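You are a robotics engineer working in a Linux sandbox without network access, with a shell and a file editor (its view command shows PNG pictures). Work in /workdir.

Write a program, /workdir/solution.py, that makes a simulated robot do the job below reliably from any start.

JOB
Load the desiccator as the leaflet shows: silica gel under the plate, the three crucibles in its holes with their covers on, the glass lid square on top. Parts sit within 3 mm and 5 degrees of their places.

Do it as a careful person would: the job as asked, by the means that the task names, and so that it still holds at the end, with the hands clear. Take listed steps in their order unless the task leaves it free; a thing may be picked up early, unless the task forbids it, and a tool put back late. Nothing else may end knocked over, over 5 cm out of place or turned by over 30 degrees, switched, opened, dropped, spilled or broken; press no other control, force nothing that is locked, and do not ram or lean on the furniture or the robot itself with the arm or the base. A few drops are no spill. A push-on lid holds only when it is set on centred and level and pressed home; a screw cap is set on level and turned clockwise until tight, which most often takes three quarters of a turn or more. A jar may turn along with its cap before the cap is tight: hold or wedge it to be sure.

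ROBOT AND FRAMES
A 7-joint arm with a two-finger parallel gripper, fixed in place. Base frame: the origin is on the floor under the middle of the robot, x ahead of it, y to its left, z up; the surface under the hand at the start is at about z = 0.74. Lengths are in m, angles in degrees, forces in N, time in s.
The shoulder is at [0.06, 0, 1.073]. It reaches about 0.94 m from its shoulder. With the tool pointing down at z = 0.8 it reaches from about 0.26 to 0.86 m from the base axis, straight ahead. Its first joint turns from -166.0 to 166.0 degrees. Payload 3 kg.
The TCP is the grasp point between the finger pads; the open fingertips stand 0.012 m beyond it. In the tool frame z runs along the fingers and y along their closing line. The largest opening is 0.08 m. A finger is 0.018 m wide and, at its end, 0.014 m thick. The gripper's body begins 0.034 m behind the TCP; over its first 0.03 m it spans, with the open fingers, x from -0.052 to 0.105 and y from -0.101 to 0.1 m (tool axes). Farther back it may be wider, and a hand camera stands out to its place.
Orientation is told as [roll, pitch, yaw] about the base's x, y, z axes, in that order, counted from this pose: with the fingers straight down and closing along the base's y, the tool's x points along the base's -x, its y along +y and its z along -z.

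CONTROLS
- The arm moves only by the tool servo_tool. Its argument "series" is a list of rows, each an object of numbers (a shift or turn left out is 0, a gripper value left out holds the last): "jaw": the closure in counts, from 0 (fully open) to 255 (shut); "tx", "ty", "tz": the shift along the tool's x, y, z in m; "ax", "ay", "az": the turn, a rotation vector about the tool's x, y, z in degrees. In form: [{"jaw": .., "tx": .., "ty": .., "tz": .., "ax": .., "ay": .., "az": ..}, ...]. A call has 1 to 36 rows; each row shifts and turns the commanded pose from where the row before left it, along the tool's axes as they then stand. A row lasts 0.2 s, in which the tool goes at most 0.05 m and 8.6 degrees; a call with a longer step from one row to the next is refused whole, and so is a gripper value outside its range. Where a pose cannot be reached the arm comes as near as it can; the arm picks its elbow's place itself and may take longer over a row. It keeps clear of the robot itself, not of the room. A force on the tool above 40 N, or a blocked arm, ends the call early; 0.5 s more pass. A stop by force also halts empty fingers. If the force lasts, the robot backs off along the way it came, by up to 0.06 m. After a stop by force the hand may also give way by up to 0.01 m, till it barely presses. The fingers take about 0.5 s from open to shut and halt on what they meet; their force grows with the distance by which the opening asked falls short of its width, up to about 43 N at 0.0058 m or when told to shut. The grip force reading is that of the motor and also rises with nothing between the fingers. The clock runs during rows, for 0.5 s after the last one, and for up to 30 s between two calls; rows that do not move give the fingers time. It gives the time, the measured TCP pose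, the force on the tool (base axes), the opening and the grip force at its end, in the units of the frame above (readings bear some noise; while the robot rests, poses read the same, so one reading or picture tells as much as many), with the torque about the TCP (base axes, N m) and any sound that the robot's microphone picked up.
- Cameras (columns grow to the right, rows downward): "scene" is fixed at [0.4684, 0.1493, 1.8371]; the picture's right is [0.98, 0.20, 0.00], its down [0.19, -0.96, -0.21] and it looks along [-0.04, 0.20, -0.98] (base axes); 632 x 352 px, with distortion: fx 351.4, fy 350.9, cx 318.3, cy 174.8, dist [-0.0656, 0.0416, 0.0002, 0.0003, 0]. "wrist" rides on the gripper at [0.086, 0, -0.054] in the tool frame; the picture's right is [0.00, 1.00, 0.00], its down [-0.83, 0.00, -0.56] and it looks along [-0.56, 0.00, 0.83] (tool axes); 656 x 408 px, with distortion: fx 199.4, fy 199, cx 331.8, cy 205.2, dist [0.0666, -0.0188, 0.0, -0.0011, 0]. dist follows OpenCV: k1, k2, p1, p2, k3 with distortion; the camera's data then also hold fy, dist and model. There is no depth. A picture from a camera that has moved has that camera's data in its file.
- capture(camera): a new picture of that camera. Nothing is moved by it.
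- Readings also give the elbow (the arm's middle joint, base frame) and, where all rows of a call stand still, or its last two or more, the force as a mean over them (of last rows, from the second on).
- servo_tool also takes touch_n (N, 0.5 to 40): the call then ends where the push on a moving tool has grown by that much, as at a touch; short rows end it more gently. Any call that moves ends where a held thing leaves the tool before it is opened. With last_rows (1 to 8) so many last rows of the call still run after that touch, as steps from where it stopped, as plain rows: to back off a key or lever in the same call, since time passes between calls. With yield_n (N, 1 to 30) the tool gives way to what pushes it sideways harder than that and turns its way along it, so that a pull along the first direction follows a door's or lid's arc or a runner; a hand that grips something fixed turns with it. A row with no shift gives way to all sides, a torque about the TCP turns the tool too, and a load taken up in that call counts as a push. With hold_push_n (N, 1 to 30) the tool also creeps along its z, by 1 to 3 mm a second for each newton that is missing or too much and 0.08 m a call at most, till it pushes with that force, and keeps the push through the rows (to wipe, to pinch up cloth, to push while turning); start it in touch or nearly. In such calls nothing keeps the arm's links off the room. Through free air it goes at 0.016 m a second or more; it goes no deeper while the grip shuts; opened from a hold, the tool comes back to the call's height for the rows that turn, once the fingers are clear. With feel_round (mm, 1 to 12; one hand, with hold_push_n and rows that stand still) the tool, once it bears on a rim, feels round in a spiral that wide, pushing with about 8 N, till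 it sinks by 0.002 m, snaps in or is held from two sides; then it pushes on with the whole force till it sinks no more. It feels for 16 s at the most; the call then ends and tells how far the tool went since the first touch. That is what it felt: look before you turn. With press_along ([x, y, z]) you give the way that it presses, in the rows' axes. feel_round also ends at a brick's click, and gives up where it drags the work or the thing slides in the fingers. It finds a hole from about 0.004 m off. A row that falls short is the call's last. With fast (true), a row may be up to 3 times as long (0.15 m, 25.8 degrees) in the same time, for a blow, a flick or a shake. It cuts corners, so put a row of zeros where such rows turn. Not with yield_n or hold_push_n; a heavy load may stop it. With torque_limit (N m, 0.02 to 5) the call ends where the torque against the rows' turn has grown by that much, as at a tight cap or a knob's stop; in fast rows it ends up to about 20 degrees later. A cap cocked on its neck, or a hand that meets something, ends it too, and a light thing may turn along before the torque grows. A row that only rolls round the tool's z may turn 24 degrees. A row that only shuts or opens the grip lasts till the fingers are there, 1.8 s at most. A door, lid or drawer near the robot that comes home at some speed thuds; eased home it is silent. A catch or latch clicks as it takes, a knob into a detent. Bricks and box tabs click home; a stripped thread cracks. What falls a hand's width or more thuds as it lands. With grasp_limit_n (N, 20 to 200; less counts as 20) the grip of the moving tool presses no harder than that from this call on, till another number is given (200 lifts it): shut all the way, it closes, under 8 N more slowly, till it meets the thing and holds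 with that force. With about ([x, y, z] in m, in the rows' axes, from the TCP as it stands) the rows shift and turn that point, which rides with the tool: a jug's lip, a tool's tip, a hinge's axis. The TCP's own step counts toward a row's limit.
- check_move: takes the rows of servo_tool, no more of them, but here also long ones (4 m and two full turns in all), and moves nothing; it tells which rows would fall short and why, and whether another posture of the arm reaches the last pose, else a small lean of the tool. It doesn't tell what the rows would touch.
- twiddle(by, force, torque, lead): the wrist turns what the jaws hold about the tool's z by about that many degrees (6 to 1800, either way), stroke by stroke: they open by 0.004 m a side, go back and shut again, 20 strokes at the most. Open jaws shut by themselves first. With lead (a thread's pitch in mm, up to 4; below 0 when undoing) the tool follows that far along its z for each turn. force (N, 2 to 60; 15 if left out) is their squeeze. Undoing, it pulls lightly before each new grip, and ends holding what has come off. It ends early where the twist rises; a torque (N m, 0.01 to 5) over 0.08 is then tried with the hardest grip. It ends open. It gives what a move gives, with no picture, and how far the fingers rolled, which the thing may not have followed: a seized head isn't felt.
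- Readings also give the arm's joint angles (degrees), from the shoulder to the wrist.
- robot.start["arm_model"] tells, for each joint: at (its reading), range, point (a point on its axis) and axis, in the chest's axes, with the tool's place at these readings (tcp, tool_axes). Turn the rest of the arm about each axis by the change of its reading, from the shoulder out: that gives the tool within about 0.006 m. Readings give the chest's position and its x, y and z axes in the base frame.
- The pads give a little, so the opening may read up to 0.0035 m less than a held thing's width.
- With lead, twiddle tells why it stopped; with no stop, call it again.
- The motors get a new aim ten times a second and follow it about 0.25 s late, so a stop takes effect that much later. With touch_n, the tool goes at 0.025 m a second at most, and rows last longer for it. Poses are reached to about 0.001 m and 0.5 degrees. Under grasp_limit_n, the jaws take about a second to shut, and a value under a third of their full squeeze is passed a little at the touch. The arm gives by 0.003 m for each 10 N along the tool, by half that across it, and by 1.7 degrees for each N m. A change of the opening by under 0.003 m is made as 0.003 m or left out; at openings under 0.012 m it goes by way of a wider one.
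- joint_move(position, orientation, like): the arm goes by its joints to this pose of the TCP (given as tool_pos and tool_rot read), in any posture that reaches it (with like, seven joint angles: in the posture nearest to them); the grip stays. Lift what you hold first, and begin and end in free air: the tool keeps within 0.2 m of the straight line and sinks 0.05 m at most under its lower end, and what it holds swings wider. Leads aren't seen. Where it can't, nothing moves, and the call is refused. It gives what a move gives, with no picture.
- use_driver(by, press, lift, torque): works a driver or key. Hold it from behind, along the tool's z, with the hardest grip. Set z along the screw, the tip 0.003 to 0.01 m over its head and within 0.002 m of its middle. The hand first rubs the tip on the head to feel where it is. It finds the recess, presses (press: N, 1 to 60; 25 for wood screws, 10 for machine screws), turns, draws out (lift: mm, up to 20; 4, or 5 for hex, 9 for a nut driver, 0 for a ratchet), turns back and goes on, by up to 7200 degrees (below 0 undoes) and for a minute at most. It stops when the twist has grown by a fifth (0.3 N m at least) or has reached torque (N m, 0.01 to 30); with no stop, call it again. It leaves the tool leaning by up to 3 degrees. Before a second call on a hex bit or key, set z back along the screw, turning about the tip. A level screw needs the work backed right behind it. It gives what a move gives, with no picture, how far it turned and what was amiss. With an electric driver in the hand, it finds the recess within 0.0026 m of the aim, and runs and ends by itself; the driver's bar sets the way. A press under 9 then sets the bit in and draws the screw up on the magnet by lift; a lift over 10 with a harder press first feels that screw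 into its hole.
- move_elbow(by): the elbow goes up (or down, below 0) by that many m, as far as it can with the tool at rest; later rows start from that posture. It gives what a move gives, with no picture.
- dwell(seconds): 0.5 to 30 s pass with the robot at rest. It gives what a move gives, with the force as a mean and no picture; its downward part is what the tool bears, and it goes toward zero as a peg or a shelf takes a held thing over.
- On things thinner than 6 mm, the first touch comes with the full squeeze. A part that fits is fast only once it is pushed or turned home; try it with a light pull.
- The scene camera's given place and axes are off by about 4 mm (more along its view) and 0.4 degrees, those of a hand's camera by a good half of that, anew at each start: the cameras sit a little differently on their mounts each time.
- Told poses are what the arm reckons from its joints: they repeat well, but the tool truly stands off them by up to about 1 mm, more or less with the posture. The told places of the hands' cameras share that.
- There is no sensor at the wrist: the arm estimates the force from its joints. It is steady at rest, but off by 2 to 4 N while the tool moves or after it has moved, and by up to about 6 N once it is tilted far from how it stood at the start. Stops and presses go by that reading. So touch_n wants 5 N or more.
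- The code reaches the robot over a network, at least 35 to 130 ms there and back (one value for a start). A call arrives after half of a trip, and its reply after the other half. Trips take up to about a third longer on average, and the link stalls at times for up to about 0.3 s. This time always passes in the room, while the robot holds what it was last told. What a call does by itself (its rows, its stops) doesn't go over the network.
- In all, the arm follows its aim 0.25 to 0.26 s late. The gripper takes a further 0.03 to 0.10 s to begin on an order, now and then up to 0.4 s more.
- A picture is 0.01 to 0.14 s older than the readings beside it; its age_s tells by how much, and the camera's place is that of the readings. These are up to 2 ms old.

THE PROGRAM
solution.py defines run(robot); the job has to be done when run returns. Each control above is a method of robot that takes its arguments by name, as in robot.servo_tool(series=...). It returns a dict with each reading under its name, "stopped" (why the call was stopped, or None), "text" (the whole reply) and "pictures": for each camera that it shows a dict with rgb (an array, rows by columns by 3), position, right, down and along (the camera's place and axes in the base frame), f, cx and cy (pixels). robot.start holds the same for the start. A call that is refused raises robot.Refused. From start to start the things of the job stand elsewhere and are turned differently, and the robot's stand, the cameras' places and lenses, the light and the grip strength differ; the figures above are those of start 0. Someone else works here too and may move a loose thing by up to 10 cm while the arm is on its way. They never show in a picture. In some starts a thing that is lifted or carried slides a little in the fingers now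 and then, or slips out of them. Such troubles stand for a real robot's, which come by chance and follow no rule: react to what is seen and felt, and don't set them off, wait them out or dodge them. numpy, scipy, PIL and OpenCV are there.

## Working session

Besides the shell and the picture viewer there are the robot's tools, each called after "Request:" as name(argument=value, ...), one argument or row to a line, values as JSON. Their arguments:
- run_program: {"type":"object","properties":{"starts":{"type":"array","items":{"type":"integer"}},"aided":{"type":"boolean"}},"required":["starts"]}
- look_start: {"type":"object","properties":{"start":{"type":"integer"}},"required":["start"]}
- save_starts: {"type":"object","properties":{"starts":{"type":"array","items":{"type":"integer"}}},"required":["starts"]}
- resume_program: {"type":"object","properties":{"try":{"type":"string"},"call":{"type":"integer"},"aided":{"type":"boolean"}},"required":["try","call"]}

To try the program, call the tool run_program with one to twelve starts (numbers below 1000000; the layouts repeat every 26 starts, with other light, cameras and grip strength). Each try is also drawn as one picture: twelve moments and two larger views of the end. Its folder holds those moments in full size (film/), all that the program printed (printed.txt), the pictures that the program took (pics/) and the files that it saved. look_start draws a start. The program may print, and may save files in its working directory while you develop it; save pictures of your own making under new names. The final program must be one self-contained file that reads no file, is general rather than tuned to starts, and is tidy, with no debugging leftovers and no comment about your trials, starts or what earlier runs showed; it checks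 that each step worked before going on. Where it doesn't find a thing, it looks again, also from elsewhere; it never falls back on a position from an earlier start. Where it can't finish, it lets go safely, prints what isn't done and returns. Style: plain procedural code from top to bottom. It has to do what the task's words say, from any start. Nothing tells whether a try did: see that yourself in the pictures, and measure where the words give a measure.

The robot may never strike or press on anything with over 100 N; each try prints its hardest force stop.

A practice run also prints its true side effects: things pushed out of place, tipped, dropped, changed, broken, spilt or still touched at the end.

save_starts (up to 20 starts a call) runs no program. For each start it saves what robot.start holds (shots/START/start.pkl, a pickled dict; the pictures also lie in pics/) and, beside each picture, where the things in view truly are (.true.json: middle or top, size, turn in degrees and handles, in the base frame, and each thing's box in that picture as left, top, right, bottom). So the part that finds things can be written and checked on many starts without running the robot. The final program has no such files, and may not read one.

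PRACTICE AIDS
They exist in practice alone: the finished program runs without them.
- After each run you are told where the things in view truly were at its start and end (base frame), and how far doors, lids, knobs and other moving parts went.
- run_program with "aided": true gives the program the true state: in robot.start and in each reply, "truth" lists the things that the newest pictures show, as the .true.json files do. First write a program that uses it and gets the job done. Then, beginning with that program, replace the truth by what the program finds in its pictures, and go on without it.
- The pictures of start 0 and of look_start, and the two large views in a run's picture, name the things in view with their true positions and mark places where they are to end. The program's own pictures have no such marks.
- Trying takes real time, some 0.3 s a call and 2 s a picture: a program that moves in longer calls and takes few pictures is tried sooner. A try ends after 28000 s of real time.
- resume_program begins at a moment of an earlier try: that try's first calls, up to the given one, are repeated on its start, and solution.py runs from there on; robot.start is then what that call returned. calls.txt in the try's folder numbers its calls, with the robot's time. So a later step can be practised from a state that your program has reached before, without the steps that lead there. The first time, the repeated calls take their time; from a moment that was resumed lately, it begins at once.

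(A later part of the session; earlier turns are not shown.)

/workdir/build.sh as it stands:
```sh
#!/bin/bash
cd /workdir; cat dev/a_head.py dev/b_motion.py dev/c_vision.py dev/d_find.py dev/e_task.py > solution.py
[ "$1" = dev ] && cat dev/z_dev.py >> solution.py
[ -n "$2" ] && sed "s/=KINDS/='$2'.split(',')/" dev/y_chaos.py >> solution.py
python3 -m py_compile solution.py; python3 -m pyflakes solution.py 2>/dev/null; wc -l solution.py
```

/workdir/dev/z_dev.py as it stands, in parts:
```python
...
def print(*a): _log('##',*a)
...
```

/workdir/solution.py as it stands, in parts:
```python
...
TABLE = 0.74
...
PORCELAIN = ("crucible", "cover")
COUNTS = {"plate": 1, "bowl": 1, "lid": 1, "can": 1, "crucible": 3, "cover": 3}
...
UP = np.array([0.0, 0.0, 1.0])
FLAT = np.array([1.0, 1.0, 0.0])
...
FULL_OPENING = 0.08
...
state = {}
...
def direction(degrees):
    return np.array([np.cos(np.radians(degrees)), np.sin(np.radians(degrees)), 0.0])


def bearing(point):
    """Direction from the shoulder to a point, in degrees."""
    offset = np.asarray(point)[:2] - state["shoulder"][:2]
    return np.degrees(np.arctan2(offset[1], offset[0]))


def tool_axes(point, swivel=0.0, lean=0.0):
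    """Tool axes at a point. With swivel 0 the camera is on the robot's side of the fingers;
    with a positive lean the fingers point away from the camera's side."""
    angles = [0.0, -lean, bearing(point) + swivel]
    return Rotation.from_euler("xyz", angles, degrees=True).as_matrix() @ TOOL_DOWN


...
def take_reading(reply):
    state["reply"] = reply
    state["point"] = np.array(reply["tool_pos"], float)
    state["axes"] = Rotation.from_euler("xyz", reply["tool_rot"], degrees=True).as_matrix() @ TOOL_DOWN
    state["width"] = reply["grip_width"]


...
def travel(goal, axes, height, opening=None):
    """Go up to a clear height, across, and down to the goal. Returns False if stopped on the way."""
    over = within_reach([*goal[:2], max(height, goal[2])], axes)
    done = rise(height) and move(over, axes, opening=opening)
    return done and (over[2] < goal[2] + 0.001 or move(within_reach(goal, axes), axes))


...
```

```bash
cd /workdir; cat > /tmp/m54.py <<'E'
import numpy as np
D={179:((.528,.324),(.529,.326,-45),(.529,.325),[(.557,.355),(.539,.289),(.491,.337)]),
180:((.512,.472),(.512,.473,-44),(.512,.473),[(.539,.502),(.475,.483),(.524,.437)]),
181:((.427,.383),(.428,.385,-58),(.427,.384),[(.461,.406),(.394,.403),(.43,.347)]),
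182:((.516,.455),(.516,.455,-47),(.516,.455),[(.545,.482),(.479,.467),(.525,.418)]),
183:((.503,.501),(.505,.501,-40),(.503,.501),[(.53,.53),(.518,.464),(.467,.508)]),
184:((.549,.521),(.548,.52,-64),(.549,.522),[(.516,.542),(.583,.538),(.545,.482)]),
185:((.62,.345),(.618,.347,-61),(.619,.346),[(.585,.368),(.652,.366),(.618,.309)]),
186:((.474,.411),(.474,.412,-52),(.473,.412),[(.505,.436),(.438,.427),(.48,.375)]),
187:((.498,.501),(.5,.502,-46),(.498,.502),[(.528,.529),(.462,.512),(.51,.464)]),
188:((.484,.503),(.484,.505,-52),(.485,.504),[(.515,.529),(.448,.521),(.49,.467)]),
189:((.62,.458),(.621,.456,-51),(.62,.458),[(.651,.48),(.586,.471),(.627,.417)]),
190:((.548,.524),(.548,.522,-55),(.548,.524),[(.581,.545),(.513,.538),(.552,.483)])}
for s,(b,p,l,cs) in D.items():
    b=np.array(b);holes=[np.array(p[:2])+.039*np.array([np.cos(a),np.sin(a)]) for a in np.radians(p[2]+90+np.arange(3)*120)]
    print(s,'plate %.1f lid %.1f'%(1e3*np.linalg.norm(p[:2]-b),1e3*np.linalg.norm(l-b)),'covers vs holes',[float(round(1e3*min(np.linalg.norm(np.array(c)-h) for h in holes),1)) for c in cs])
E
python3 /tmp/m54.py; grep -n -i "thud\|sound" runs/05[34]_start*/calls.txt | head; head -3 runs/054_start182/calls.txt; cat dev/z_dev.py | head -80
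```

```text
179 plate 2.2 lid 1.4 covers vs holes [1.5, 0.7, 1.0]
180 plate 1.0 lid 1.0 covers vs holes [1.0, 1.0, 1.9]
181 plate 2.2 lid 1.0 covers vs holes [0.3, 0.5, 1.2]
182 plate 0.0 lid 0.0 covers vs holes [0.6, 0.7, 1.0]
183 plate 2.0 lid 0.0 covers vs holes [0.9, 0.5, 0.5]
184 plate 1.4 lid 1.0 covers vs holes [0.4, 0.9, 0.9]
185 plate 2.8 lid 1.4 covers vs holes [1.0, 0.1, 1.2]
186 plate 1.0 lid 1.4 covers vs holes [0.3, 0.4, 1.7]
187 plate 2.2 lid 1.0 covers vs holes [0.1, 0.9, 0.6]
188 plate 2.0 lid 1.4 covers vs holes [0.3, 1.4, 0.8]
189 plate 2.2 lid 0.0 covers vs holes [0.6, 1.7, 0.5]
190 plate 2.0 lid 0.0 covers vs holes [1.2, 0.6, 0.6]
1 2.4 s servo_tool
2 2.5 s capture
3 5.3 s servo_tool


# ---- development tail
import pickle as _pk, time as _tm, traceback as _tb
_LOG=open('log.txt','w'); _REC=[]; _D=[0]; _T=[[]]
_print=print
def _fmt(x):
    if isinstance(x,dict) and 'foot' in x:
        t=[q for q in _T[0] if q['name'].split()[-1]==x['kind']]; e=''
        if t:
            c=to_base(x,UP*t[0]['size'][2]/2); q=min(t,key=lambda q:np.linalg.norm(c-q['centre'])); e=' err%s t%d'%(np.round((c-q['centre'])*1000).astype(int).tolist(),q['tilt'])
        return '<%s %s %.0f%s>'%(x['kind'],np.round(x['foot']*1000,1).tolist(),tilt_of(x),e)
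    if isinstance(x,dict): return 'V'
    if isinstance(x,np.ndarray): return str(np.round(x,4).tolist()) if x.ndim==1 else 'M'
    if isinstance(x,(list,tuple)): return '('+' '.join(map(_fmt,x))+')' if len(x)<4 and (not x or not isinstance(x[0],dict) or isinstance(x,tuple)) else '[%d]'%len(x)
    if isinstance(x,(float,np.floating)): return '%.4g'%x
    return str(x)
def _log(*a): _LOG.write(' '*_D[0]+' '.join(map(str,a))+'\n'); _LOG.flush()
def print(*a): _log('##',*a)
def _wrap(name,enter):
    f=globals()[name]
    def g(*a,**k):
        if enter: _log('>',name,*map(_fmt,a)); _D[0]+=1
        try: r=f(*a,**k)
        finally:
            if enter: _D[0]-=1
        if enter: _log('<',name,_fmt(r),'t=%.0f'%state['reply']['t'])
        elif name=='move':
            if not r or np.linalg.norm(state['point']-a[0])>0.003: _log('move',_fmt(np.array(a[0])),'at',_fmt(state['point']),str(state['reply']['stopped'])[:60],state['reply']['force'],state['width'])
        elif name=='raise_elbow':
            if r: _log(name,state['reply']['joint angles'],state['reply']['text'][:100])
        elif name=='watch_hold': _log(name,_fmt(state['held']),_fmt(state['hold'][0]),state['width'],state['reply']['grip_force'])
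        elif name=='press_home': _log(name,_fmt(a[0]),_fmt(state['point']),state['reply']['force'])
        elif name=='solve_mount': _log(name,np.round(r[1],2),_fmt(state['mount_error']))
        else: _log(name,_fmt(r))
        return r
    globals()[name]=g
for _n in 'hunt find find_again calibrate come_over pick_up put_down lower let_go is_seated retrieve load plan_stopover slide_can set_upright right_fallen draw_nearer find_bowl_again take_off'.split(): _wrap(_n,True)
for _n in 'raise_elbow borne_out move locate held_pose watch_hold plan_grip solve_mount press_home'.split(): _wrap(_n,False)
class _R:
    def __init__(s,r): s.r=r; s.start=r.start; s.Refused=r.Refused; s.n=0
    def __getattr__(s,n):
        def g(**k):
            r=getattr(s.r,n)(**k); s.n+=1
            if n=='capture':
                _T[0]=r.get('truth',[]); _log('pic',len(_REC),'call',s.n)
                _REC.append(dict(tag=str(len(_REC)),pic=r['pictures'][k['camera']],r={a:b for a,b in state['reply'].items() if a!='pictures'},truth=_T[0],cal=state['mount_error'],parts=[{a:_pk.loads(_pk.dumps(b)) for a,b in p.items() if a!='target'} for p in state['parts']]))
            else:
                for l in r['text'].split('\n'):
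                    if 'sound' in l or 'hear' in l or 'thud' in l: _log('SOUND',l[:100])
            return r
        return g
def _end(robot):
    T={}
    for o in _REC[-8:]+[dict(truth=robot.capture(camera='scene').get('truth',[]))] if _T[0] else ():
        for x in o['truth']:
            if x['name'].split()[-1] in COUNTS:
                for k in [k for k,y in T.items() if y['name']==x['name'] and (COUNTS[x['name'].split()[-1]]==1 or np.linalg.norm(np.subtract(y['centre'],x['centre']))<0.02)]: del T[k]
                T[id(x)]=x
    b=[x for x in T.values() if x['name'].endswith('bowl')]
    if b: _print(' '.join('%s %.1f/%d'%(x['name'].split()[-1][:3],1000*np.linalg.norm(np.subtract(x['centre'],b[0]['centre'])[:2]),x['tilt']) for x in sorted(T.values(),key=lambda x:x['name']) if x is not b[0]))
_run=run
def run(robot):
    t=_tm.process_time()
    try: _run(_R(robot))
    except Exception: _log(_tb.format_exc()); _print(_tb.format_exc())
    finally:
        for o in _REC: o['pic']=dict(o['pic'],rgb=cv2.imencode('.webp',o['pic']['rgb'],[cv2.IMWRITE_WEBP_QUALITY,101])[1])
        _pk.dump(_REC,open('views.pkl','wb'))
    _end(robot)
    L=open('log.txt').read().split('\n')
    _print('cpu %.0f'%(_tm.process_time()-t),'pics',len(_REC),' '.join('%s:%d'%(k,sum('> '+k in l for l in L)) for k in ('pick_up','set_upright','slide_can','find_again','hunt','find_bowl','let_go','right_fallen','draw_nearer','take_off') if '> '+k in ''.join(L)),[l.strip()[3:] for l in L if l.strip().startswith('##')][-1:])
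```

View /workdir/runs/054_start182/film.png

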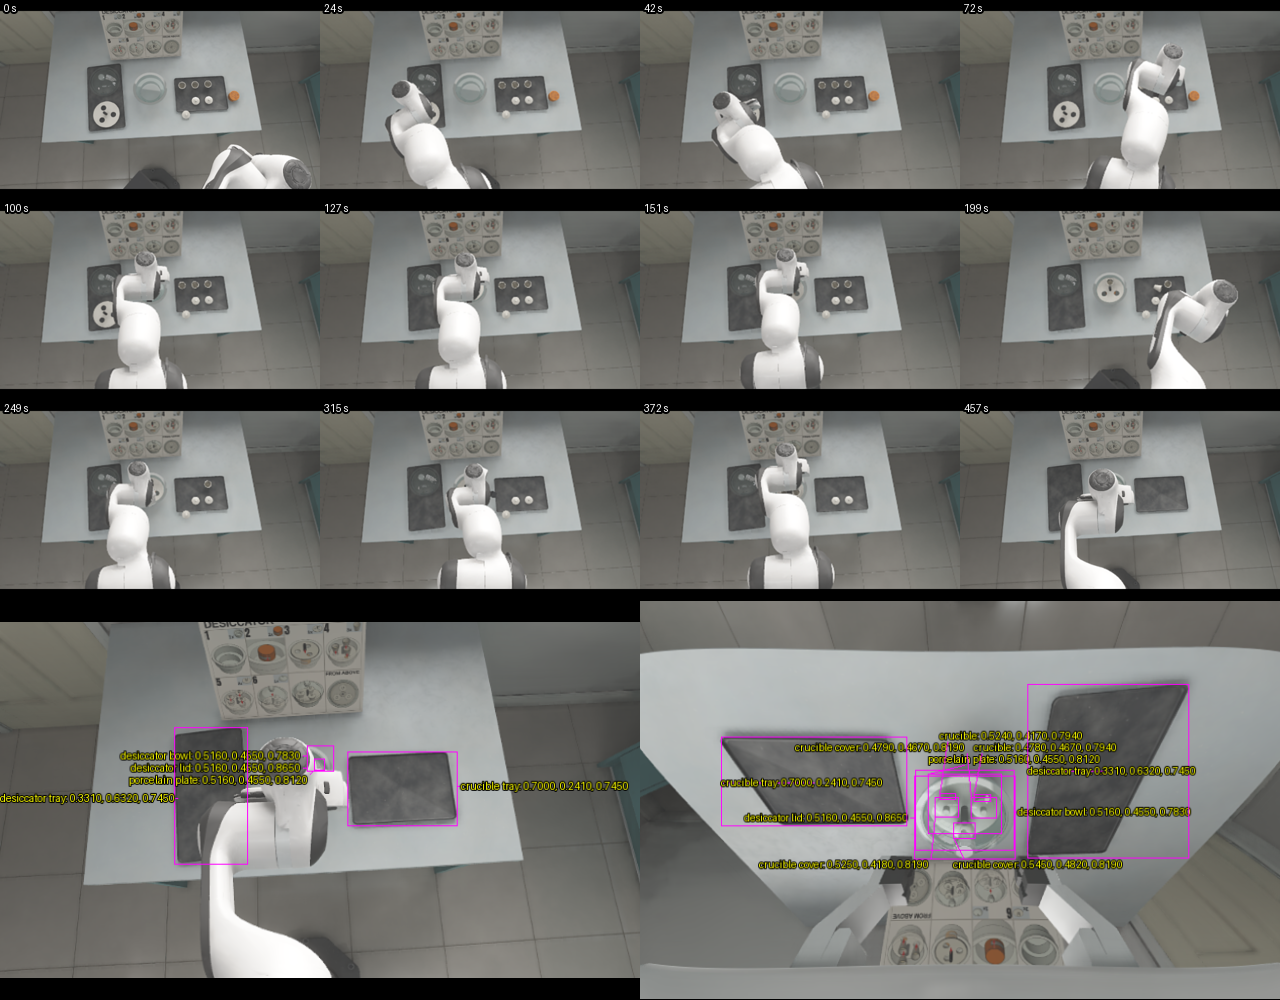

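View /workdir/runs/054_start190/film.png

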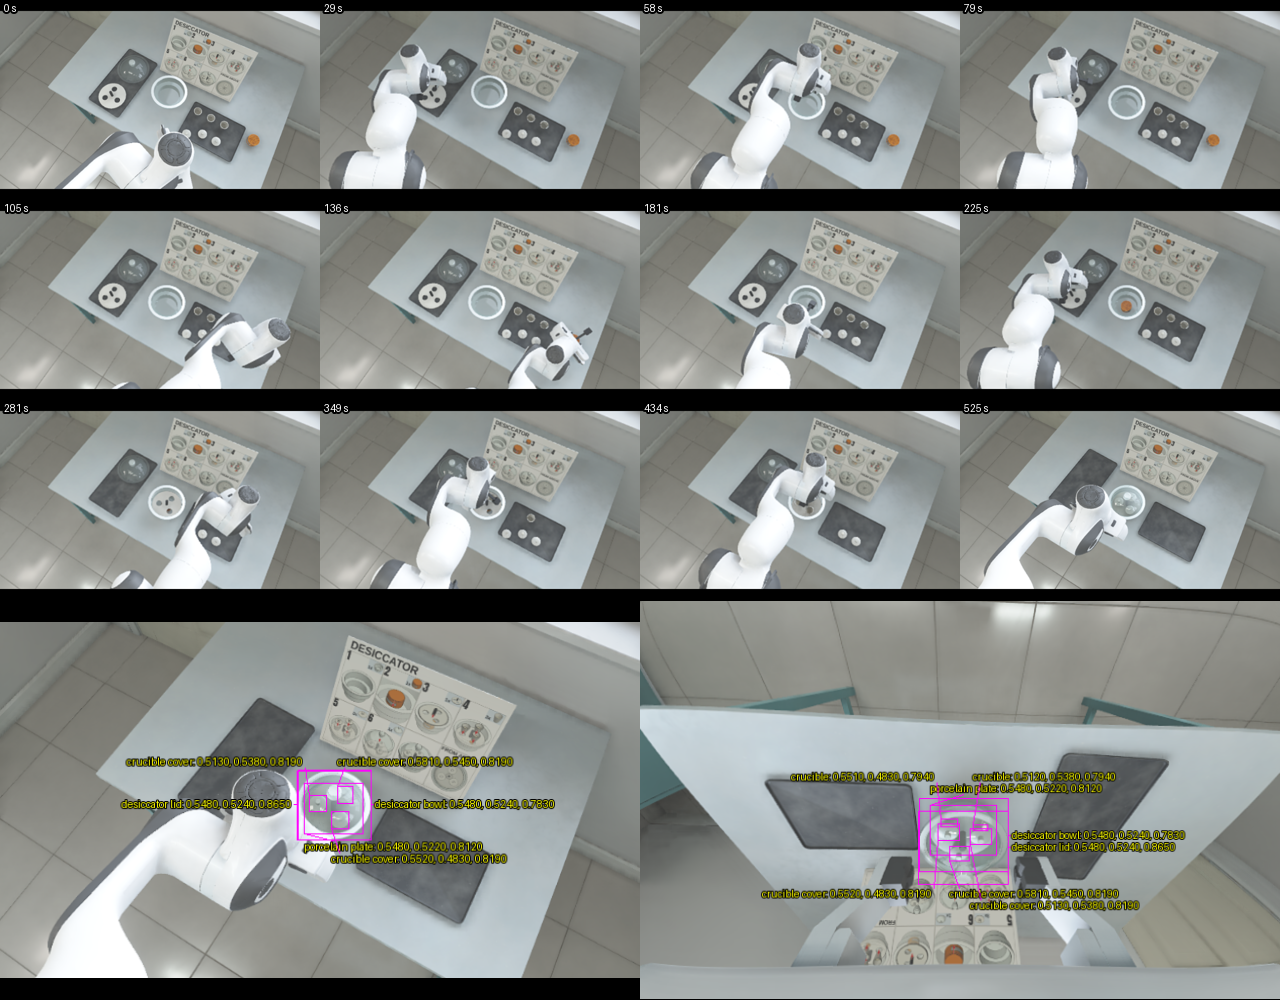

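```bash
cd /workdir; cp dev_bak3/solution_final5.py solution.py; cat >> solution.py <<'E'


def run(robot):
    state.update(robot=robot, shoulder=np.array([0.06, 0, 1.073]), mount_error=np.zeros(6), mounts=[], parts=[], held=None)
    take_reading(robot.start if "tool_pos" in robot.start else robot.dwell(seconds=0.5))
    T = {}
    def note():
        for cam in ("wrist", "scene"):
            for x in robot.capture(camera=cam).get("truth", []):
                if x["name"].split()[-1] in COUNTS:
                    T[(x["name"], *np.round(np.array(x["centre"][:2]) / 0.0005))] = x
    note()
    b = np.array([x for x in T.values() if x["name"].endswith("bowl")][0]["centre"])
    for side in (0, 40, -40):
        d = direction(bearing(b) + side)
        p = b * FLAT - 0.12 * d + (TABLE + 0.19) * UP
        travel(p, tool_axes(p, side), 0.98, FULL_OPENING)
        note()
    seen = []
    for x in sorted(T.values(), key=lambda x: x["name"]):
        if not any(y["name"] == x["name"] and np.linalg.norm(np.subtract(x["centre"], y["centre"])) < 0.01 for y in seen):
            seen.append(x)
    pl = [x for x in seen if x["name"].endswith("plate")][0]
    key = [k for k in pl if "turn" in k or "yaw" in k][0]
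    holes = [np.array(pl["centre"]) + 0.039 * direction(pl[key] + 90 + 120 * k) for k in range(3)]
    out = []
    for x in seen:
        kind = x["name"].split()[-1]
        refs = holes if kind in PORCELAIN else [b]
        if kind != "bowl":
            out.append("%s %.1f/%.0f" % (kind[:3], 1000 * min(np.linalg.norm((x["centre"] - r)[:2]) for r in refs), x["tilt"]))
    print("mm/deg:", " ".join(out))
E
for s in 179 180 181 182 183 184 185 186 187 188 189 190; do echo -n "$s: "; tail -1 runs/054_start$s/calls.txt; done
```

```text
179: 254 384.6 s servo_tool
180: 299 450.6 s servo_tool
181: 244 355.6 s servo_tool
182: 303 457.4 s servo_tool
183: 245 378.5 s servo_tool
184: 262 393.6 s servo_tool
185: 224 351.6 s servo_tool
186: 234 361.5 s servo_tool
187: 227 337.9 s servo_tool
188: 286 424.6 s servo_tool
189: 221 349.3 s servo_tool
190: 316 524.5 s servo_tool
```

Request:
resume_program(
  try="054_start185",
  call=224,
  aided=true,
)

```text
start 185: the program ran to its end; ended at 365 s after 16 calls; force stops 0; side effects: none; picture: runs/055_start185/film.png
truly, at the start (base frame, m): desiccator bowl middle [0.62, 0.345, 0.783], turned -47.0 degrees; silica gel can middle [0.859, 0.028, 0.759], turned 44.0 degrees; porcelain plate middle [0.337, 0.458, 0.77], turned -34.0 degrees; crucible middle [0.761, 0.239, 0.764], turned -45.0 degrees; crucible cover middle [0.69, 0.085, 0.753], turned 139.0 degrees; crucible middle [0.812, 0.188, 0.764], turned -45.0 degrees; crucible cover middle [0.752, 0.129, 0.755], turned -45.0 degrees; crucible middle [0.863, 0.137, 0.764], turned -45.0 degrees; crucible cover middle [0.805, 0.076, 0.755], turned -45.0 degrees; desiccator lid middle [0.494, 0.572, 0.783], turned -54.0 degrees; desiccator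 tray middle [0.423, 0.52, 0.745], turned -54.0 degrees
truly, at the end (base frame, m): desiccator bowl middle [0.62, 0.345, 0.783], turned -47.0 degrees; porcelain plate middle [0.618, 0.347, 0.812], turned -61.0 degrees; crucible middle [0.585, 0.367, 0.794], turned -82.0 degrees; crucible cover middle [0.585, 0.368, 0.819], turned 144.0 degrees; crucible middle [0.618, 0.308, 0.794], turned 31.0 degrees; crucible cover middle [0.652, 0.366, 0.819], turned -24.0 degrees; crucible middle [0.652, 0.366, 0.794], turned -23.0 degrees; crucible cover middle [0.618, 0.309, 0.819], turned -15.0 degrees; desiccator lid middle [0.619, 0.346, 0.865], turned -76.0 degrees; desiccator tray middle [0.423, 0.52, 0.745], turned -54.0 degrees; desiccator leaflet middle [0.82, 0.578, 0.873], turned -44.0 degrees; crucible tray middle [0.806, 0.134, 0.745], turned -45.0 degrees
mm/deg: cru 0.4/0 cru 0.7/1 cru 0.1/0 cov 1.0/0 cov 0.1/0 cov 1.2/1 lid 1.4/0 pla 2.8/0 can 2.8/0
```

```bash
cd /workdir; python3 - <<'E'
import json,glob
f=sorted(glob.glob('shots/*/pics/*scene.true.json')+glob.glob('shots/*/*scene.true.json'))[0]; print(f); print(open(f).read()[:900])
E
ls runs/055_start185 runs/055_start185/pics; cat dev/tl.sh; ls runs/051*
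```

```text
shots/0/pics/000_scene.true.json
{"time_s": 0.0, "things": [{"name": "desiccator bowl", "centre": [0.516, 0.454, 0.783], "size": [0.18, 0.18, 0.086], "yaw": -26.0, "tilt": 0, "foot_top_z": [0.74, 0.826], "box": [324, 122, 384, 179]}, {"name": "silica gel can", "centre": [0.808, 0.092, 0.755], "size": [0.056, 0.056, 0.03], "yaw": -9.0, "tilt": 0, "foot_top_z": [0.74, 0.77], "box": [415, 279, 436, 300]}, {"name": "porcelain plate", "centre": [0.262, 0.552, 0.77], "size": [0.146, 0.146, 0.052], "yaw": -21.0, "tilt": 0, "foot_top_z": [0.744, 0.796], "box": [259, 93, 303, 135]}, {"name": "crucible", "centre": [0.655, 0.345, 0.764], "size": [0.04, 0.04, 0.04], "yaw": -45.0, "tilt": 0, "foot_top_z": [0.744, 0.784], "box": [384, 190, 397, 203]}, {"name": "crucible cover", "centre": [0.55, 0.224, 0.753], "size": [0.044, 0.044, 0.022], "yaw": -169.0, "tilt": 7, "foot_top_z": [0.738, 0.768], "box": [342, 221, 356, 236]}, {"name": 
runs/055_start185:
calls.txt
film
film.png
pics
printed.txt
solution.py

runs/055_start185/pics:
263_wrist.json
263_wrist.png
264_scene.json
264_scene.png
267_wrist.json
267_wrist.png
268_scene.json
268_scene.png
272_wrist.json
272_wrist.png
273_scene.json
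273_scene.png
277_wrist.json
277_wrist.png
278_scene.json
278_scene.png
#!/bin/bash
# tl.sh run pattern skip n : one-line digest
grep -E "$2" /workdir/runs/$1/log.txt | tail -${3:-40} | head -${4:-40} | sed -E 's/^ +//; s/, /,/g; s/crucible/c/g; s/ call.*//; s/ t=.*//; s/right_fallen/rf/; s/locate //; s/stopped in row [0-9]+: the//; s/force on the tool changed by as much/touch/' | cut -c1-${5:-110}
runs/051_start131:
calls.txt
film
film.png
log.txt
pics
printed.txt
solution.py
views.pkl

runs/051_start146:
calls.txt
film
film.png
log.txt
pics
printed.txt
solution.py
views.pkl

runs/051_start151:
calls.txt
film
film.png
log.txt
pics
printed.txt
solution.py
views.pkl

runs/051_start152:
calls.txt
film
film.png
log.txt
pics
printed.txt
solution.py
views.pkl

runs/051_start153:
calls.txt
film
film.png
log.txt
pics
printed.txt
solution.py
views.pkl
```

```bash
cd /workdir; python3 - <<'E'
s=open('solution.py').read()
s=s.replace('''        if kind != "bowl":
''','''        if kind in ("can", "plate"):
            out.append("%s %s/%.0f" % (kind, np.round(1000 * (x["centre"] - b))[:2].astype(int).tolist(), x["tilt"]))
        elif kind != "bowl":
''')
open('solution.py','w').write(s); open('dev/x_endcheck.py','w').write(s[s.rindex('def run(robot)'):])
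E
```

```text
(no output)
```

Request:
resume_program(
  try="054_start181",
  call=244,
  aided=true,
)

```text
start 181: the program ran to its end; ended at 368 s after 16 calls; force stops 0; side effects: none; picture: runs/056_start181/film.png
truly, at the start (base frame, m): desiccator bowl middle [0.427, 0.383, 0.783], turned -37.0 degrees; silica gel can middle [0.688, 0.052, 0.759], turned 49.0 degrees; porcelain plate middle [0.2, 0.529, 0.77], turned -29.0 degrees; crucible middle [0.635, 0.293, 0.764], turned -51.0 degrees; crucible cover middle [0.521, 0.168, 0.751], turned -139.0 degrees; crucible middle [0.681, 0.237, 0.764], turned -51.0 degrees; crucible cover middle [0.616, 0.184, 0.755], turned -51.0 degrees; crucible middle [0.726, 0.181, 0.764], turned -51.0 degrees; crucible cover middle [0.662, 0.127, 0.755], turned -51.0 degrees; desiccator lid middle [0.347, 0.655, 0.783], turned -49.0 degrees
truly, at the end (base frame, m): desiccator bowl middle [0.427, 0.383, 0.783], turned -37.0 degrees; porcelain plate middle [0.428, 0.385, 0.812], turned -58.0 degrees; crucible middle [0.461, 0.406, 0.794], turned -17.0 degrees; crucible cover middle [0.461, 0.406, 0.819], turned -114.0 degrees; crucible middle [0.393, 0.403, 0.794], turned -89.0 degrees; crucible cover middle [0.394, 0.403, 0.819], turned -12.0 degrees; crucible middle [0.429, 0.346, 0.794], turned 29.0 degrees; crucible cover middle [0.43, 0.347, 0.819], turned -19.0 degrees; desiccator lid middle [0.427, 0.384, 0.865], turned -70.0 degrees; desiccator tray middle [0.28, 0.597, 0.745], turned -49.0 degrees; crucible tray middle [0.67, 0.184, 0.745], turned -51.0 degrees
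mm/deg: cru 0.3/1 cru 0.6/1 cru 0.4/1 cov 0.3/1 cov 0.5/1 cov 1.2/1 lid 1.0/0 plate [1, 2]/0 can [1, 2]/0
```

Request:
resume_program(
  try="054_start182",
  call=303,
  aided=true,
)

```text
start 182: the program ran to its end; ended at 470 s after 16 calls; force stops 0; side effects: none; picture: runs/057_start182/film.png
truly, at the start (base frame, m): desiccator bowl middle [0.516, 0.454, 0.783], turned -26.0 degrees; silica gel can middle [0.808, 0.092, 0.755], turned -9.0 degrees; porcelain plate middle [0.262, 0.552, 0.77], turned -21.0 degrees; crucible middle [0.655, 0.345, 0.764], turned -45.0 degrees; crucible cover middle [0.55, 0.224, 0.753], turned -169.0 degrees; crucible middle [0.706, 0.294, 0.764], turned -45.0 degrees; crucible cover middle [0.646, 0.235, 0.755], turned -45.0 degrees; crucible middle [0.757, 0.243, 0.764], turned -45.0 degrees; crucible cover middle [0.699, 0.182, 0.755], turned -45.0 degrees; desiccator lid middle [0.389, 0.699, 0.783], turned -41.0 degrees
truly, at the end (base frame, m): desiccator bowl middle [0.516, 0.455, 0.783], turned -26.0 degrees; porcelain plate middle [0.516, 0.455, 0.812], turned -47.0 degrees; crucible middle [0.544, 0.482, 0.794], turned -11.0 degrees; crucible cover middle [0.545, 0.482, 0.819], turned -167.0 degrees; crucible middle [0.478, 0.467, 0.794], turned -59.0 degrees; crucible cover middle [0.479, 0.467, 0.819], turned -27.0 degrees; crucible middle [0.524, 0.417, 0.794], turned 46.0 degrees; crucible cover middle [0.525, 0.418, 0.819], turned -19.0 degrees; desiccator lid middle [0.516, 0.455, 0.865], turned -61.0 degrees; desiccator tray middle [0.331, 0.632, 0.745], turned -41.0 degrees; crucible tray middle [0.7, 0.241, 0.745], turned -45.0 degrees; desiccator leaflet middle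 [0.725, 0.691, 0.873], turned -44.0 degrees
mm/deg: cru 0.7/0 cru 0.9/0 cru 0.8/1 cov 0.6/0 cov 0.7/0 cov 1.0/1 lid 0.0/0 plate [0, 0]/0 can [0, 0]/0
```

Request:
resume_program(
  try="054_start183",
  call=245,
  aided=true,
)

```text
start 183: the program ran to its end; ended at 391 s after 16 calls; force stops 0; side effects: none; picture: runs/058_start183/film.png
truly, at the start (base frame, m): desiccator bowl middle [0.503, 0.501, 0.783], turned -32.0 degrees; silica gel can middle [0.885, 0.156, 0.755], turned -30.0 degrees; porcelain plate middle [0.227, 0.577, 0.77], turned -15.0 degrees; crucible middle [0.655, 0.345, 0.764], turned -45.0 degrees; crucible cover middle [0.518, 0.247, 0.751], turned -119.0 degrees; crucible middle [0.706, 0.294, 0.764], turned -45.0 degrees; crucible cover middle [0.646, 0.235, 0.755], turned -45.0 degrees; crucible middle [0.757, 0.243, 0.764], turned -45.0 degrees; crucible cover middle [0.699, 0.182, 0.755], turned -45.0 degrees; desiccator lid middle [0.338, 0.736, 0.783], turned -35.0 degrees; desiccator tray middle [0.287, 0.664, 0.745], turned -35.0 degrees
truly, at the end (base frame, m): desiccator bowl middle [0.503, 0.501, 0.783], turned -32.0 degrees; porcelain plate middle [0.505, 0.501, 0.812], turned -40.0 degrees; crucible middle [0.53, 0.531, 0.794], turned -10.0 degrees; crucible cover middle [0.53, 0.53, 0.819], turned -98.0 degrees; crucible middle [0.518, 0.464, 0.794], turned 58.0 degrees; crucible cover middle [0.518, 0.464, 0.819], turned -21.0 degrees; crucible middle [0.466, 0.508, 0.794], turned -73.0 degrees; crucible cover middle [0.467, 0.508, 0.819], turned -17.0 degrees; desiccator lid middle [0.503, 0.501, 0.865], turned -56.0 degrees; desiccator tray middle [0.287, 0.664, 0.745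], turned -35.0 degrees; desiccator leaflet middle [0.764, 0.602, 0.873], turned -52.0 degrees; crucible tray middle [0.7, 0.24, 0.745], turned -45.0 degrees
mm/deg: cru 0.1/1 cru 0.5/1 cru 0.6/0 cov 0.9/1 cov 0.5/1 cov 0.5/0 lid 0.0/0 plate [2, 0]/0 can [2, 0]/0
```

Request:
resume_program(
  try="054_start184",
  call=262,
  aided=true,
)

```text
start 184: the program ran to its end; ended at 406 s after 16 calls; force stops 0; side effects: none; picture: runs/059_start184/film.png
truly, at the start (base frame, m): desiccator bowl middle [0.549, 0.521, 0.783], turned -51.0 degrees; silica gel can middle [0.854, 0.118, 0.755], turned 174.0 degrees; porcelain plate middle [0.244, 0.629, 0.77], turned -37.0 degrees; crucible middle [0.694, 0.369, 0.764], turned -43.0 degrees; crucible cover middle [0.621, 0.218, 0.753], turned 111.0 degrees; crucible middle [0.747, 0.32, 0.764], turned -43.0 degrees; crucible cover middle [0.69, 0.258, 0.755], turned -43.0 degrees; crucible middle [0.8, 0.271, 0.764], turned -43.0 degrees; crucible cover middle [0.744, 0.208, 0.755], turned -43.0 degrees; desiccator lid middle [0.407, 0.734, 0.783], turned -57.0 degrees
truly, at the end (base frame, m): desiccator bowl middle [0.549, 0.521, 0.783], turned -51.0 degrees; porcelain plate middle [0.548, 0.52, 0.812], turned -64.0 degrees; crucible middle [0.583, 0.537, 0.794], turned -27.0 degrees; crucible cover middle [0.516, 0.542, 0.819], turned 123.0 degrees; crucible middle [0.516, 0.542, 0.794], turned -93.0 degrees; crucible cover middle [0.583, 0.538, 0.819], turned -18.0 degrees; crucible middle [0.545, 0.481, 0.794], turned 21.0 degrees; crucible cover middle [0.545, 0.482, 0.819], turned -14.0 degrees; desiccator lid middle [0.549, 0.522, 0.865], turned -75.0 degrees; desiccator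 tray middle [0.333, 0.686, 0.745], turned -57.0 degrees; desiccator leaflet middle [0.783, 0.693, 0.873], turned -46.0 degrees; crucible tray middle [0.743, 0.266, 0.745], turned -43.0 degrees
mm/deg: cru 0.1/0 cru 0.4/1 cru 0.3/1 cov 0.4/1 cov 0.9/0 cov 0.9/1 lid 1.0/0 plate [-1, -1]/0 can [-1, -1]/0
```

Request:
resume_program(
  try="054_start186",
  call=234,
  aided=true,
)

```text
start 186: the program ran to its end; ended at 375 s after 16 calls; force stops 0; side effects: none; picture: runs/060_start186/film.png
truly, at the start (base frame, m): desiccator bowl middle [0.474, 0.411, 0.783], turned -38.0 degrees; silica gel can middle [0.878, 0.115, 0.755], turned -17.0 degrees; porcelain plate middle [0.221, 0.485, 0.77], turned -25.0 degrees; crucible middle [0.619, 0.31, 0.764], turned -45.0 degrees; crucible cover middle [0.539, 0.24, 0.755], turned 64.0 degrees; crucible middle [0.67, 0.259, 0.764], turned -45.0 degrees; crucible cover middle [0.611, 0.199, 0.755], turned -45.0 degrees; crucible middle [0.721, 0.208, 0.764], turned -45.0 degrees; crucible cover middle [0.663, 0.147, 0.755], turned -45.0 degrees; desiccator lid middle [0.358, 0.623, 0.783], turned -45.0 degrees
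truly, at the end (base frame, m): desiccator bowl middle [0.474, 0.411, 0.783], turned -38.0 degrees; porcelain plate middle [0.474, 0.412, 0.812], turned -52.0 degrees; crucible middle [0.504, 0.436, 0.794], turned -16.0 degrees; crucible cover middle [0.505, 0.436, 0.819], turned 44.0 degrees; crucible middle [0.438, 0.426, 0.794], turned -73.0 degrees; crucible cover middle [0.438, 0.427, 0.819], turned -31.0 degrees; crucible middle [0.479, 0.373, 0.794], turned 40.0 degrees; crucible cover middle [0.48, 0.375, 0.819], turned -16.0 degrees; desiccator lid middle [0.473, 0.412, 0.865], turned -64.0 degrees; desiccator tray middle [0.296, 0.56, 0.745], turned -45.0 degrees; crucible tray middle [0.665, 0.205, 0.745], turned -45.0 degrees; desiccator leaflet middle [0.743, 0.598, 0.873], turned -46.0 degrees
mm/deg: cru 0.7/0 cru 0.6/1 cru 0.6/2 cov 0.3/0 cov 0.4/1 cov 1.7/2 lid 1.4/0 plate [0, 1]/0 can [0, 0]/0
```

Request:
resume_program(
  try="054_start187",
  call=227,
  aided=true,
)

```text
start 187: the program ran to its end; ended at 350 s after 16 calls; force stops 0; side effects: none; picture: runs/061_start187/film.png
truly, at the start (base frame, m): desiccator bowl middle [0.498, 0.501, 0.783], turned -53.0 degrees; silica gel can middle [0.797, 0.055, 0.755], turned 66.0 degrees; porcelain plate middle [0.262, 0.58, 0.77], turned -24.0 degrees; crucible middle [0.69, 0.38, 0.764], turned -45.0 degrees; crucible cover middle [0.614, 0.296, 0.755], turned 161.0 degrees; crucible middle [0.741, 0.33, 0.764], turned -45.0 degrees; crucible cover middle [0.682, 0.27, 0.755], turned -45.0 degrees; crucible middle [0.792, 0.279, 0.764], turned -45.0 degrees; crucible cover middle [0.734, 0.218, 0.755], turned -45.0 degrees; desiccator lid middle [0.396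, 0.719, 0.783], turned -44.0 degrees
truly, at the end (base frame, m): desiccator bowl middle [0.498, 0.501, 0.783], turned -53.0 degrees; porcelain plate middle [0.5, 0.502, 0.812], turned -46.0 degrees; crucible middle [0.528, 0.529, 0.794], turned -5.0 degrees; crucible cover middle [0.528, 0.529, 0.819], turned -179.0 degrees; crucible middle [0.462, 0.513, 0.794], turned -72.0 degrees; crucible cover middle [0.462, 0.512, 0.819], turned -24.0 degrees; crucible middle [0.509, 0.464, 0.794], turned 40.0 degrees; crucible cover middle [0.51, 0.464, 0.819], turned -17.0 degrees; desiccator lid middle [0.498, 0.502, 0.865], turned -60.0 degrees; desiccator tray middle [0.335, 0.656, 0.745], turned -44.0 degrees
mm/deg: cru 0.1/0 cru 0.6/0 cru 0.5/0 cov 0.1/0 cov 0.9/0 cov 0.6/0 lid 1.0/0 plate [2, 1]/0 can [2, 1]/0
```

Request:
resume_program(
  try="054_start188",
  call=286,
  aided=true,
)

```text
start 188: the program ran to its end; ended at 437 s after 16 calls; force stops 0; side effects: none; picture: runs/062_start188/film.png
truly, at the start (base frame, m): desiccator bowl middle [0.484, 0.503, 0.783], turned -48.0 degrees; silica gel can middle [0.727, 0.185, 0.759], turned -49.0 degrees; porcelain plate middle [0.196, 0.582, 0.77], turned -25.0 degrees; crucible middle [0.621, 0.371, 0.764], turned -49.0 degrees; crucible cover middle [0.556, 0.318, 0.755], turned -49.0 degrees; crucible middle [0.668, 0.317, 0.764], turned -49.0 degrees; crucible cover middle [0.605, 0.262, 0.755], turned -49.0 degrees; crucible middle [0.715, 0.263, 0.764], turned -49.0 degrees; crucible cover middle [0.653, 0.206, 0.755], turned -49.0 degrees; desiccator lid middle [0.333, 0.72, 0.783], turned -45.0 degrees; crucible tray middle [0.659, 0.264, 0.745], turned -49.0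 degrees
truly, at the end (base frame, m): desiccator bowl middle [0.484, 0.503, 0.783], turned -48.0 degrees; porcelain plate middle [0.484, 0.505, 0.812], turned -52.0 degrees; crucible middle [0.515, 0.529, 0.794], turned -13.0 degrees; crucible cover middle [0.515, 0.529, 0.819], turned -55.0 degrees; crucible middle [0.448, 0.52, 0.794], turned -83.0 degrees; crucible cover middle [0.448, 0.521, 0.819], turned -14.0 degrees; crucible middle [0.49, 0.466, 0.794], turned 29.0 degrees; crucible cover middle [0.49, 0.467, 0.819], turned -20.0 degrees; desiccator lid middle [0.485, 0.504, 0.865], turned -67.0 degrees; desiccator tray middle [0.271, 0.657, 0.745], turned -45.0 degrees; crucible tray middle [0.659, 0.264, 0.745], turned -49.0 degrees; desiccator leaflet middle [0.732, 0.684, 0.873], turned -42.0 degrees
mm/deg: cru 0.3/1 cru 0.4/1 cru 0.7/0 cov 0.3/1 cov 1.4/1 cov 0.8/0 lid 1.4/0 plate [0, 2]/0 can [0, 2]/0
```

Request:
resume_program(
  try="054_start189",
  call=221,
  aided=true,
)

```text
start 189: the program ran to its end; ended at 363 s after 16 calls; force stops 0; side effects: none; picture: runs/063_start189/film.png
truly, at the start (base frame, m): desiccator bowl middle [0.62, 0.458, 0.783], turned -48.0 degrees; silica gel can middle [0.883, 0.062, 0.755], turned 136.0 degrees; porcelain plate middle [0.338, 0.55, 0.77], turned -27.0 degrees; crucible middle [0.725, 0.345, 0.764], turned -45.0 degrees; crucible cover middle [0.56, 0.301, 0.751], turned 126.0 degrees; crucible middle [0.776, 0.294, 0.764], turned -45.0 degrees; crucible cover middle [0.717, 0.235, 0.755], turned -45.0 degrees; crucible middle [0.827, 0.243, 0.764], turned -45.0 degrees; crucible cover middle [0.769, 0.182, 0.755], turned -45.0 degrees; desiccator lid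 middle [0.481, 0.681, 0.783], turned -47.0 degrees; desiccator tray middle [0.416, 0.621, 0.745], turned -47.0 degrees
truly, at the end (base frame, m): desiccator bowl middle [0.62, 0.458, 0.783], turned -48.0 degrees; porcelain plate middle [0.621, 0.456, 0.812], turned -51.0 degrees; crucible middle [0.585, 0.471, 0.794], turned -53.0 degrees; crucible cover middle [0.651, 0.48, 0.819], turned 135.0 degrees; crucible middle [0.627, 0.418, 0.794], turned 35.0 degrees; crucible cover middle [0.586, 0.471, 0.819], turned -30.0 degrees; crucible middle [0.652, 0.481, 0.794], turned -16.0 degrees; crucible cover middle [0.627, 0.417, 0.819], turned -23.0 degrees; desiccator lid middle [0.62, 0.458, 0.865], turned -67.0 degrees; desiccator tray middle [0.416, 0.621, 0.745], turned -47.0 degrees; desiccator leaflet middle [0.84, 0.562, 0.873], turned -45.0 degrees; crucible tray middle [0.771, 0.24, 0.745], turned -45.0 degrees
mm/deg: cru 1.1/0 cru 0.5/0 cru 0.8/1 cov 0.6/1 cov 1.7/0 cov 0.5/0 lid 0.0/0 plate [1, -2]/0 can [1, -1]/0
```

Request:
resume_program(
  try="054_start190",
  call=316,
  aided=true,
)

```text
start 190: the program ran to its end; ended at 538 s after 16 calls; force stops 0; side effects: none; picture: runs/064_start190/film.png
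truly, at the start (base frame, m): desiccator bowl middle [0.575, 0.575, 0.783], turned -59.0 degrees; silica gel can middle [0.91, 0.244, 0.755], turned -96.0 degrees; porcelain plate middle [0.289, 0.663, 0.77], turned -28.0 degrees; crucible middle [0.69, 0.451, 0.764], turned -45.0 degrees; crucible cover middle [0.606, 0.363, 0.755], turned 102.0 degrees; crucible middle [0.741, 0.4, 0.764], turned -45.0 degrees; crucible cover middle [0.682, 0.341, 0.755], turned -45.0 degrees; crucible middle [0.792, 0.349, 0.764], turned -45.0 degrees; crucible cover middle [0.734, 0.288, 0.755], turned -45.0 degrees; desiccator lid middle [0.432, 0.794, 0.783], turned -48.0 degrees
truly, at the end (base frame, m): desiccator bowl middle [0.548, 0.524, 0.783], turned -59.0 degrees; porcelain plate middle [0.548, 0.522, 0.812], turned -55.0 degrees; crucible middle [0.512, 0.538, 0.794], turned -82.0 degrees; crucible cover middle [0.581, 0.545, 0.819], turned 78.0 degrees; crucible middle [0.551, 0.483, 0.794], turned 21.0 degrees; crucible cover middle [0.513, 0.538, 0.819], turned -16.0 degrees; crucible middle [0.58, 0.544, 0.794], turned -25.0 degrees; crucible cover middle [0.552, 0.483, 0.819], turned -24.0 degrees; desiccator lid middle [0.548, 0.524, 0.865], turned -66.0 degrees; desiccator tray middle [0.367, 0.734, 0.745], turned -48.0 degrees; crucible tray middle [0.735, 0.346, 0.745], turned -45.0 degrees; desiccator leaflet middle [0.792, 0.68, 0.873], turned -43.0 degrees
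mm/deg: cru 0.8/0 cru 0.4/0 cru 0.4/0 cov 1.2/0 cov 0.6/0 cov 0.6/0 lid 0.0/0 plate [0, -2]/0 can [0, -2]/0
```

```bash
cd /workdir; ./build.sh; cmp solution.py runs/054_start190/solution.py && cmp solution.py runs/053_start167/solution.py && echo "identical to the tried file"; grep -c "def run" solution.py; grep -n -i "truth\|pickle\|open(" solution.py; awk 'length>120' solution.py | wc -l
cd runs; echo slips; grep -c "left the fingers" 05[34]_start*/printed.txt | grep -v ':0'; echo reseat $(grep -l "does not sit right" 05[34]_start*/printed.txt | wc -l); echo loaded $(grep -l "is loaded" 05[34]_start*/printed.txt | wc -l)
```

```text
1673 solution.py
identical to the tried file
1
0
slips
053_start168/printed.txt:1
053_start169/printed.txt:1
053_start176/printed.txt:1
054_start180/printed.txt:1
054_start182/printed.txt:2
054_start190/printed.txt:1
reseat 14
loaded 24
```

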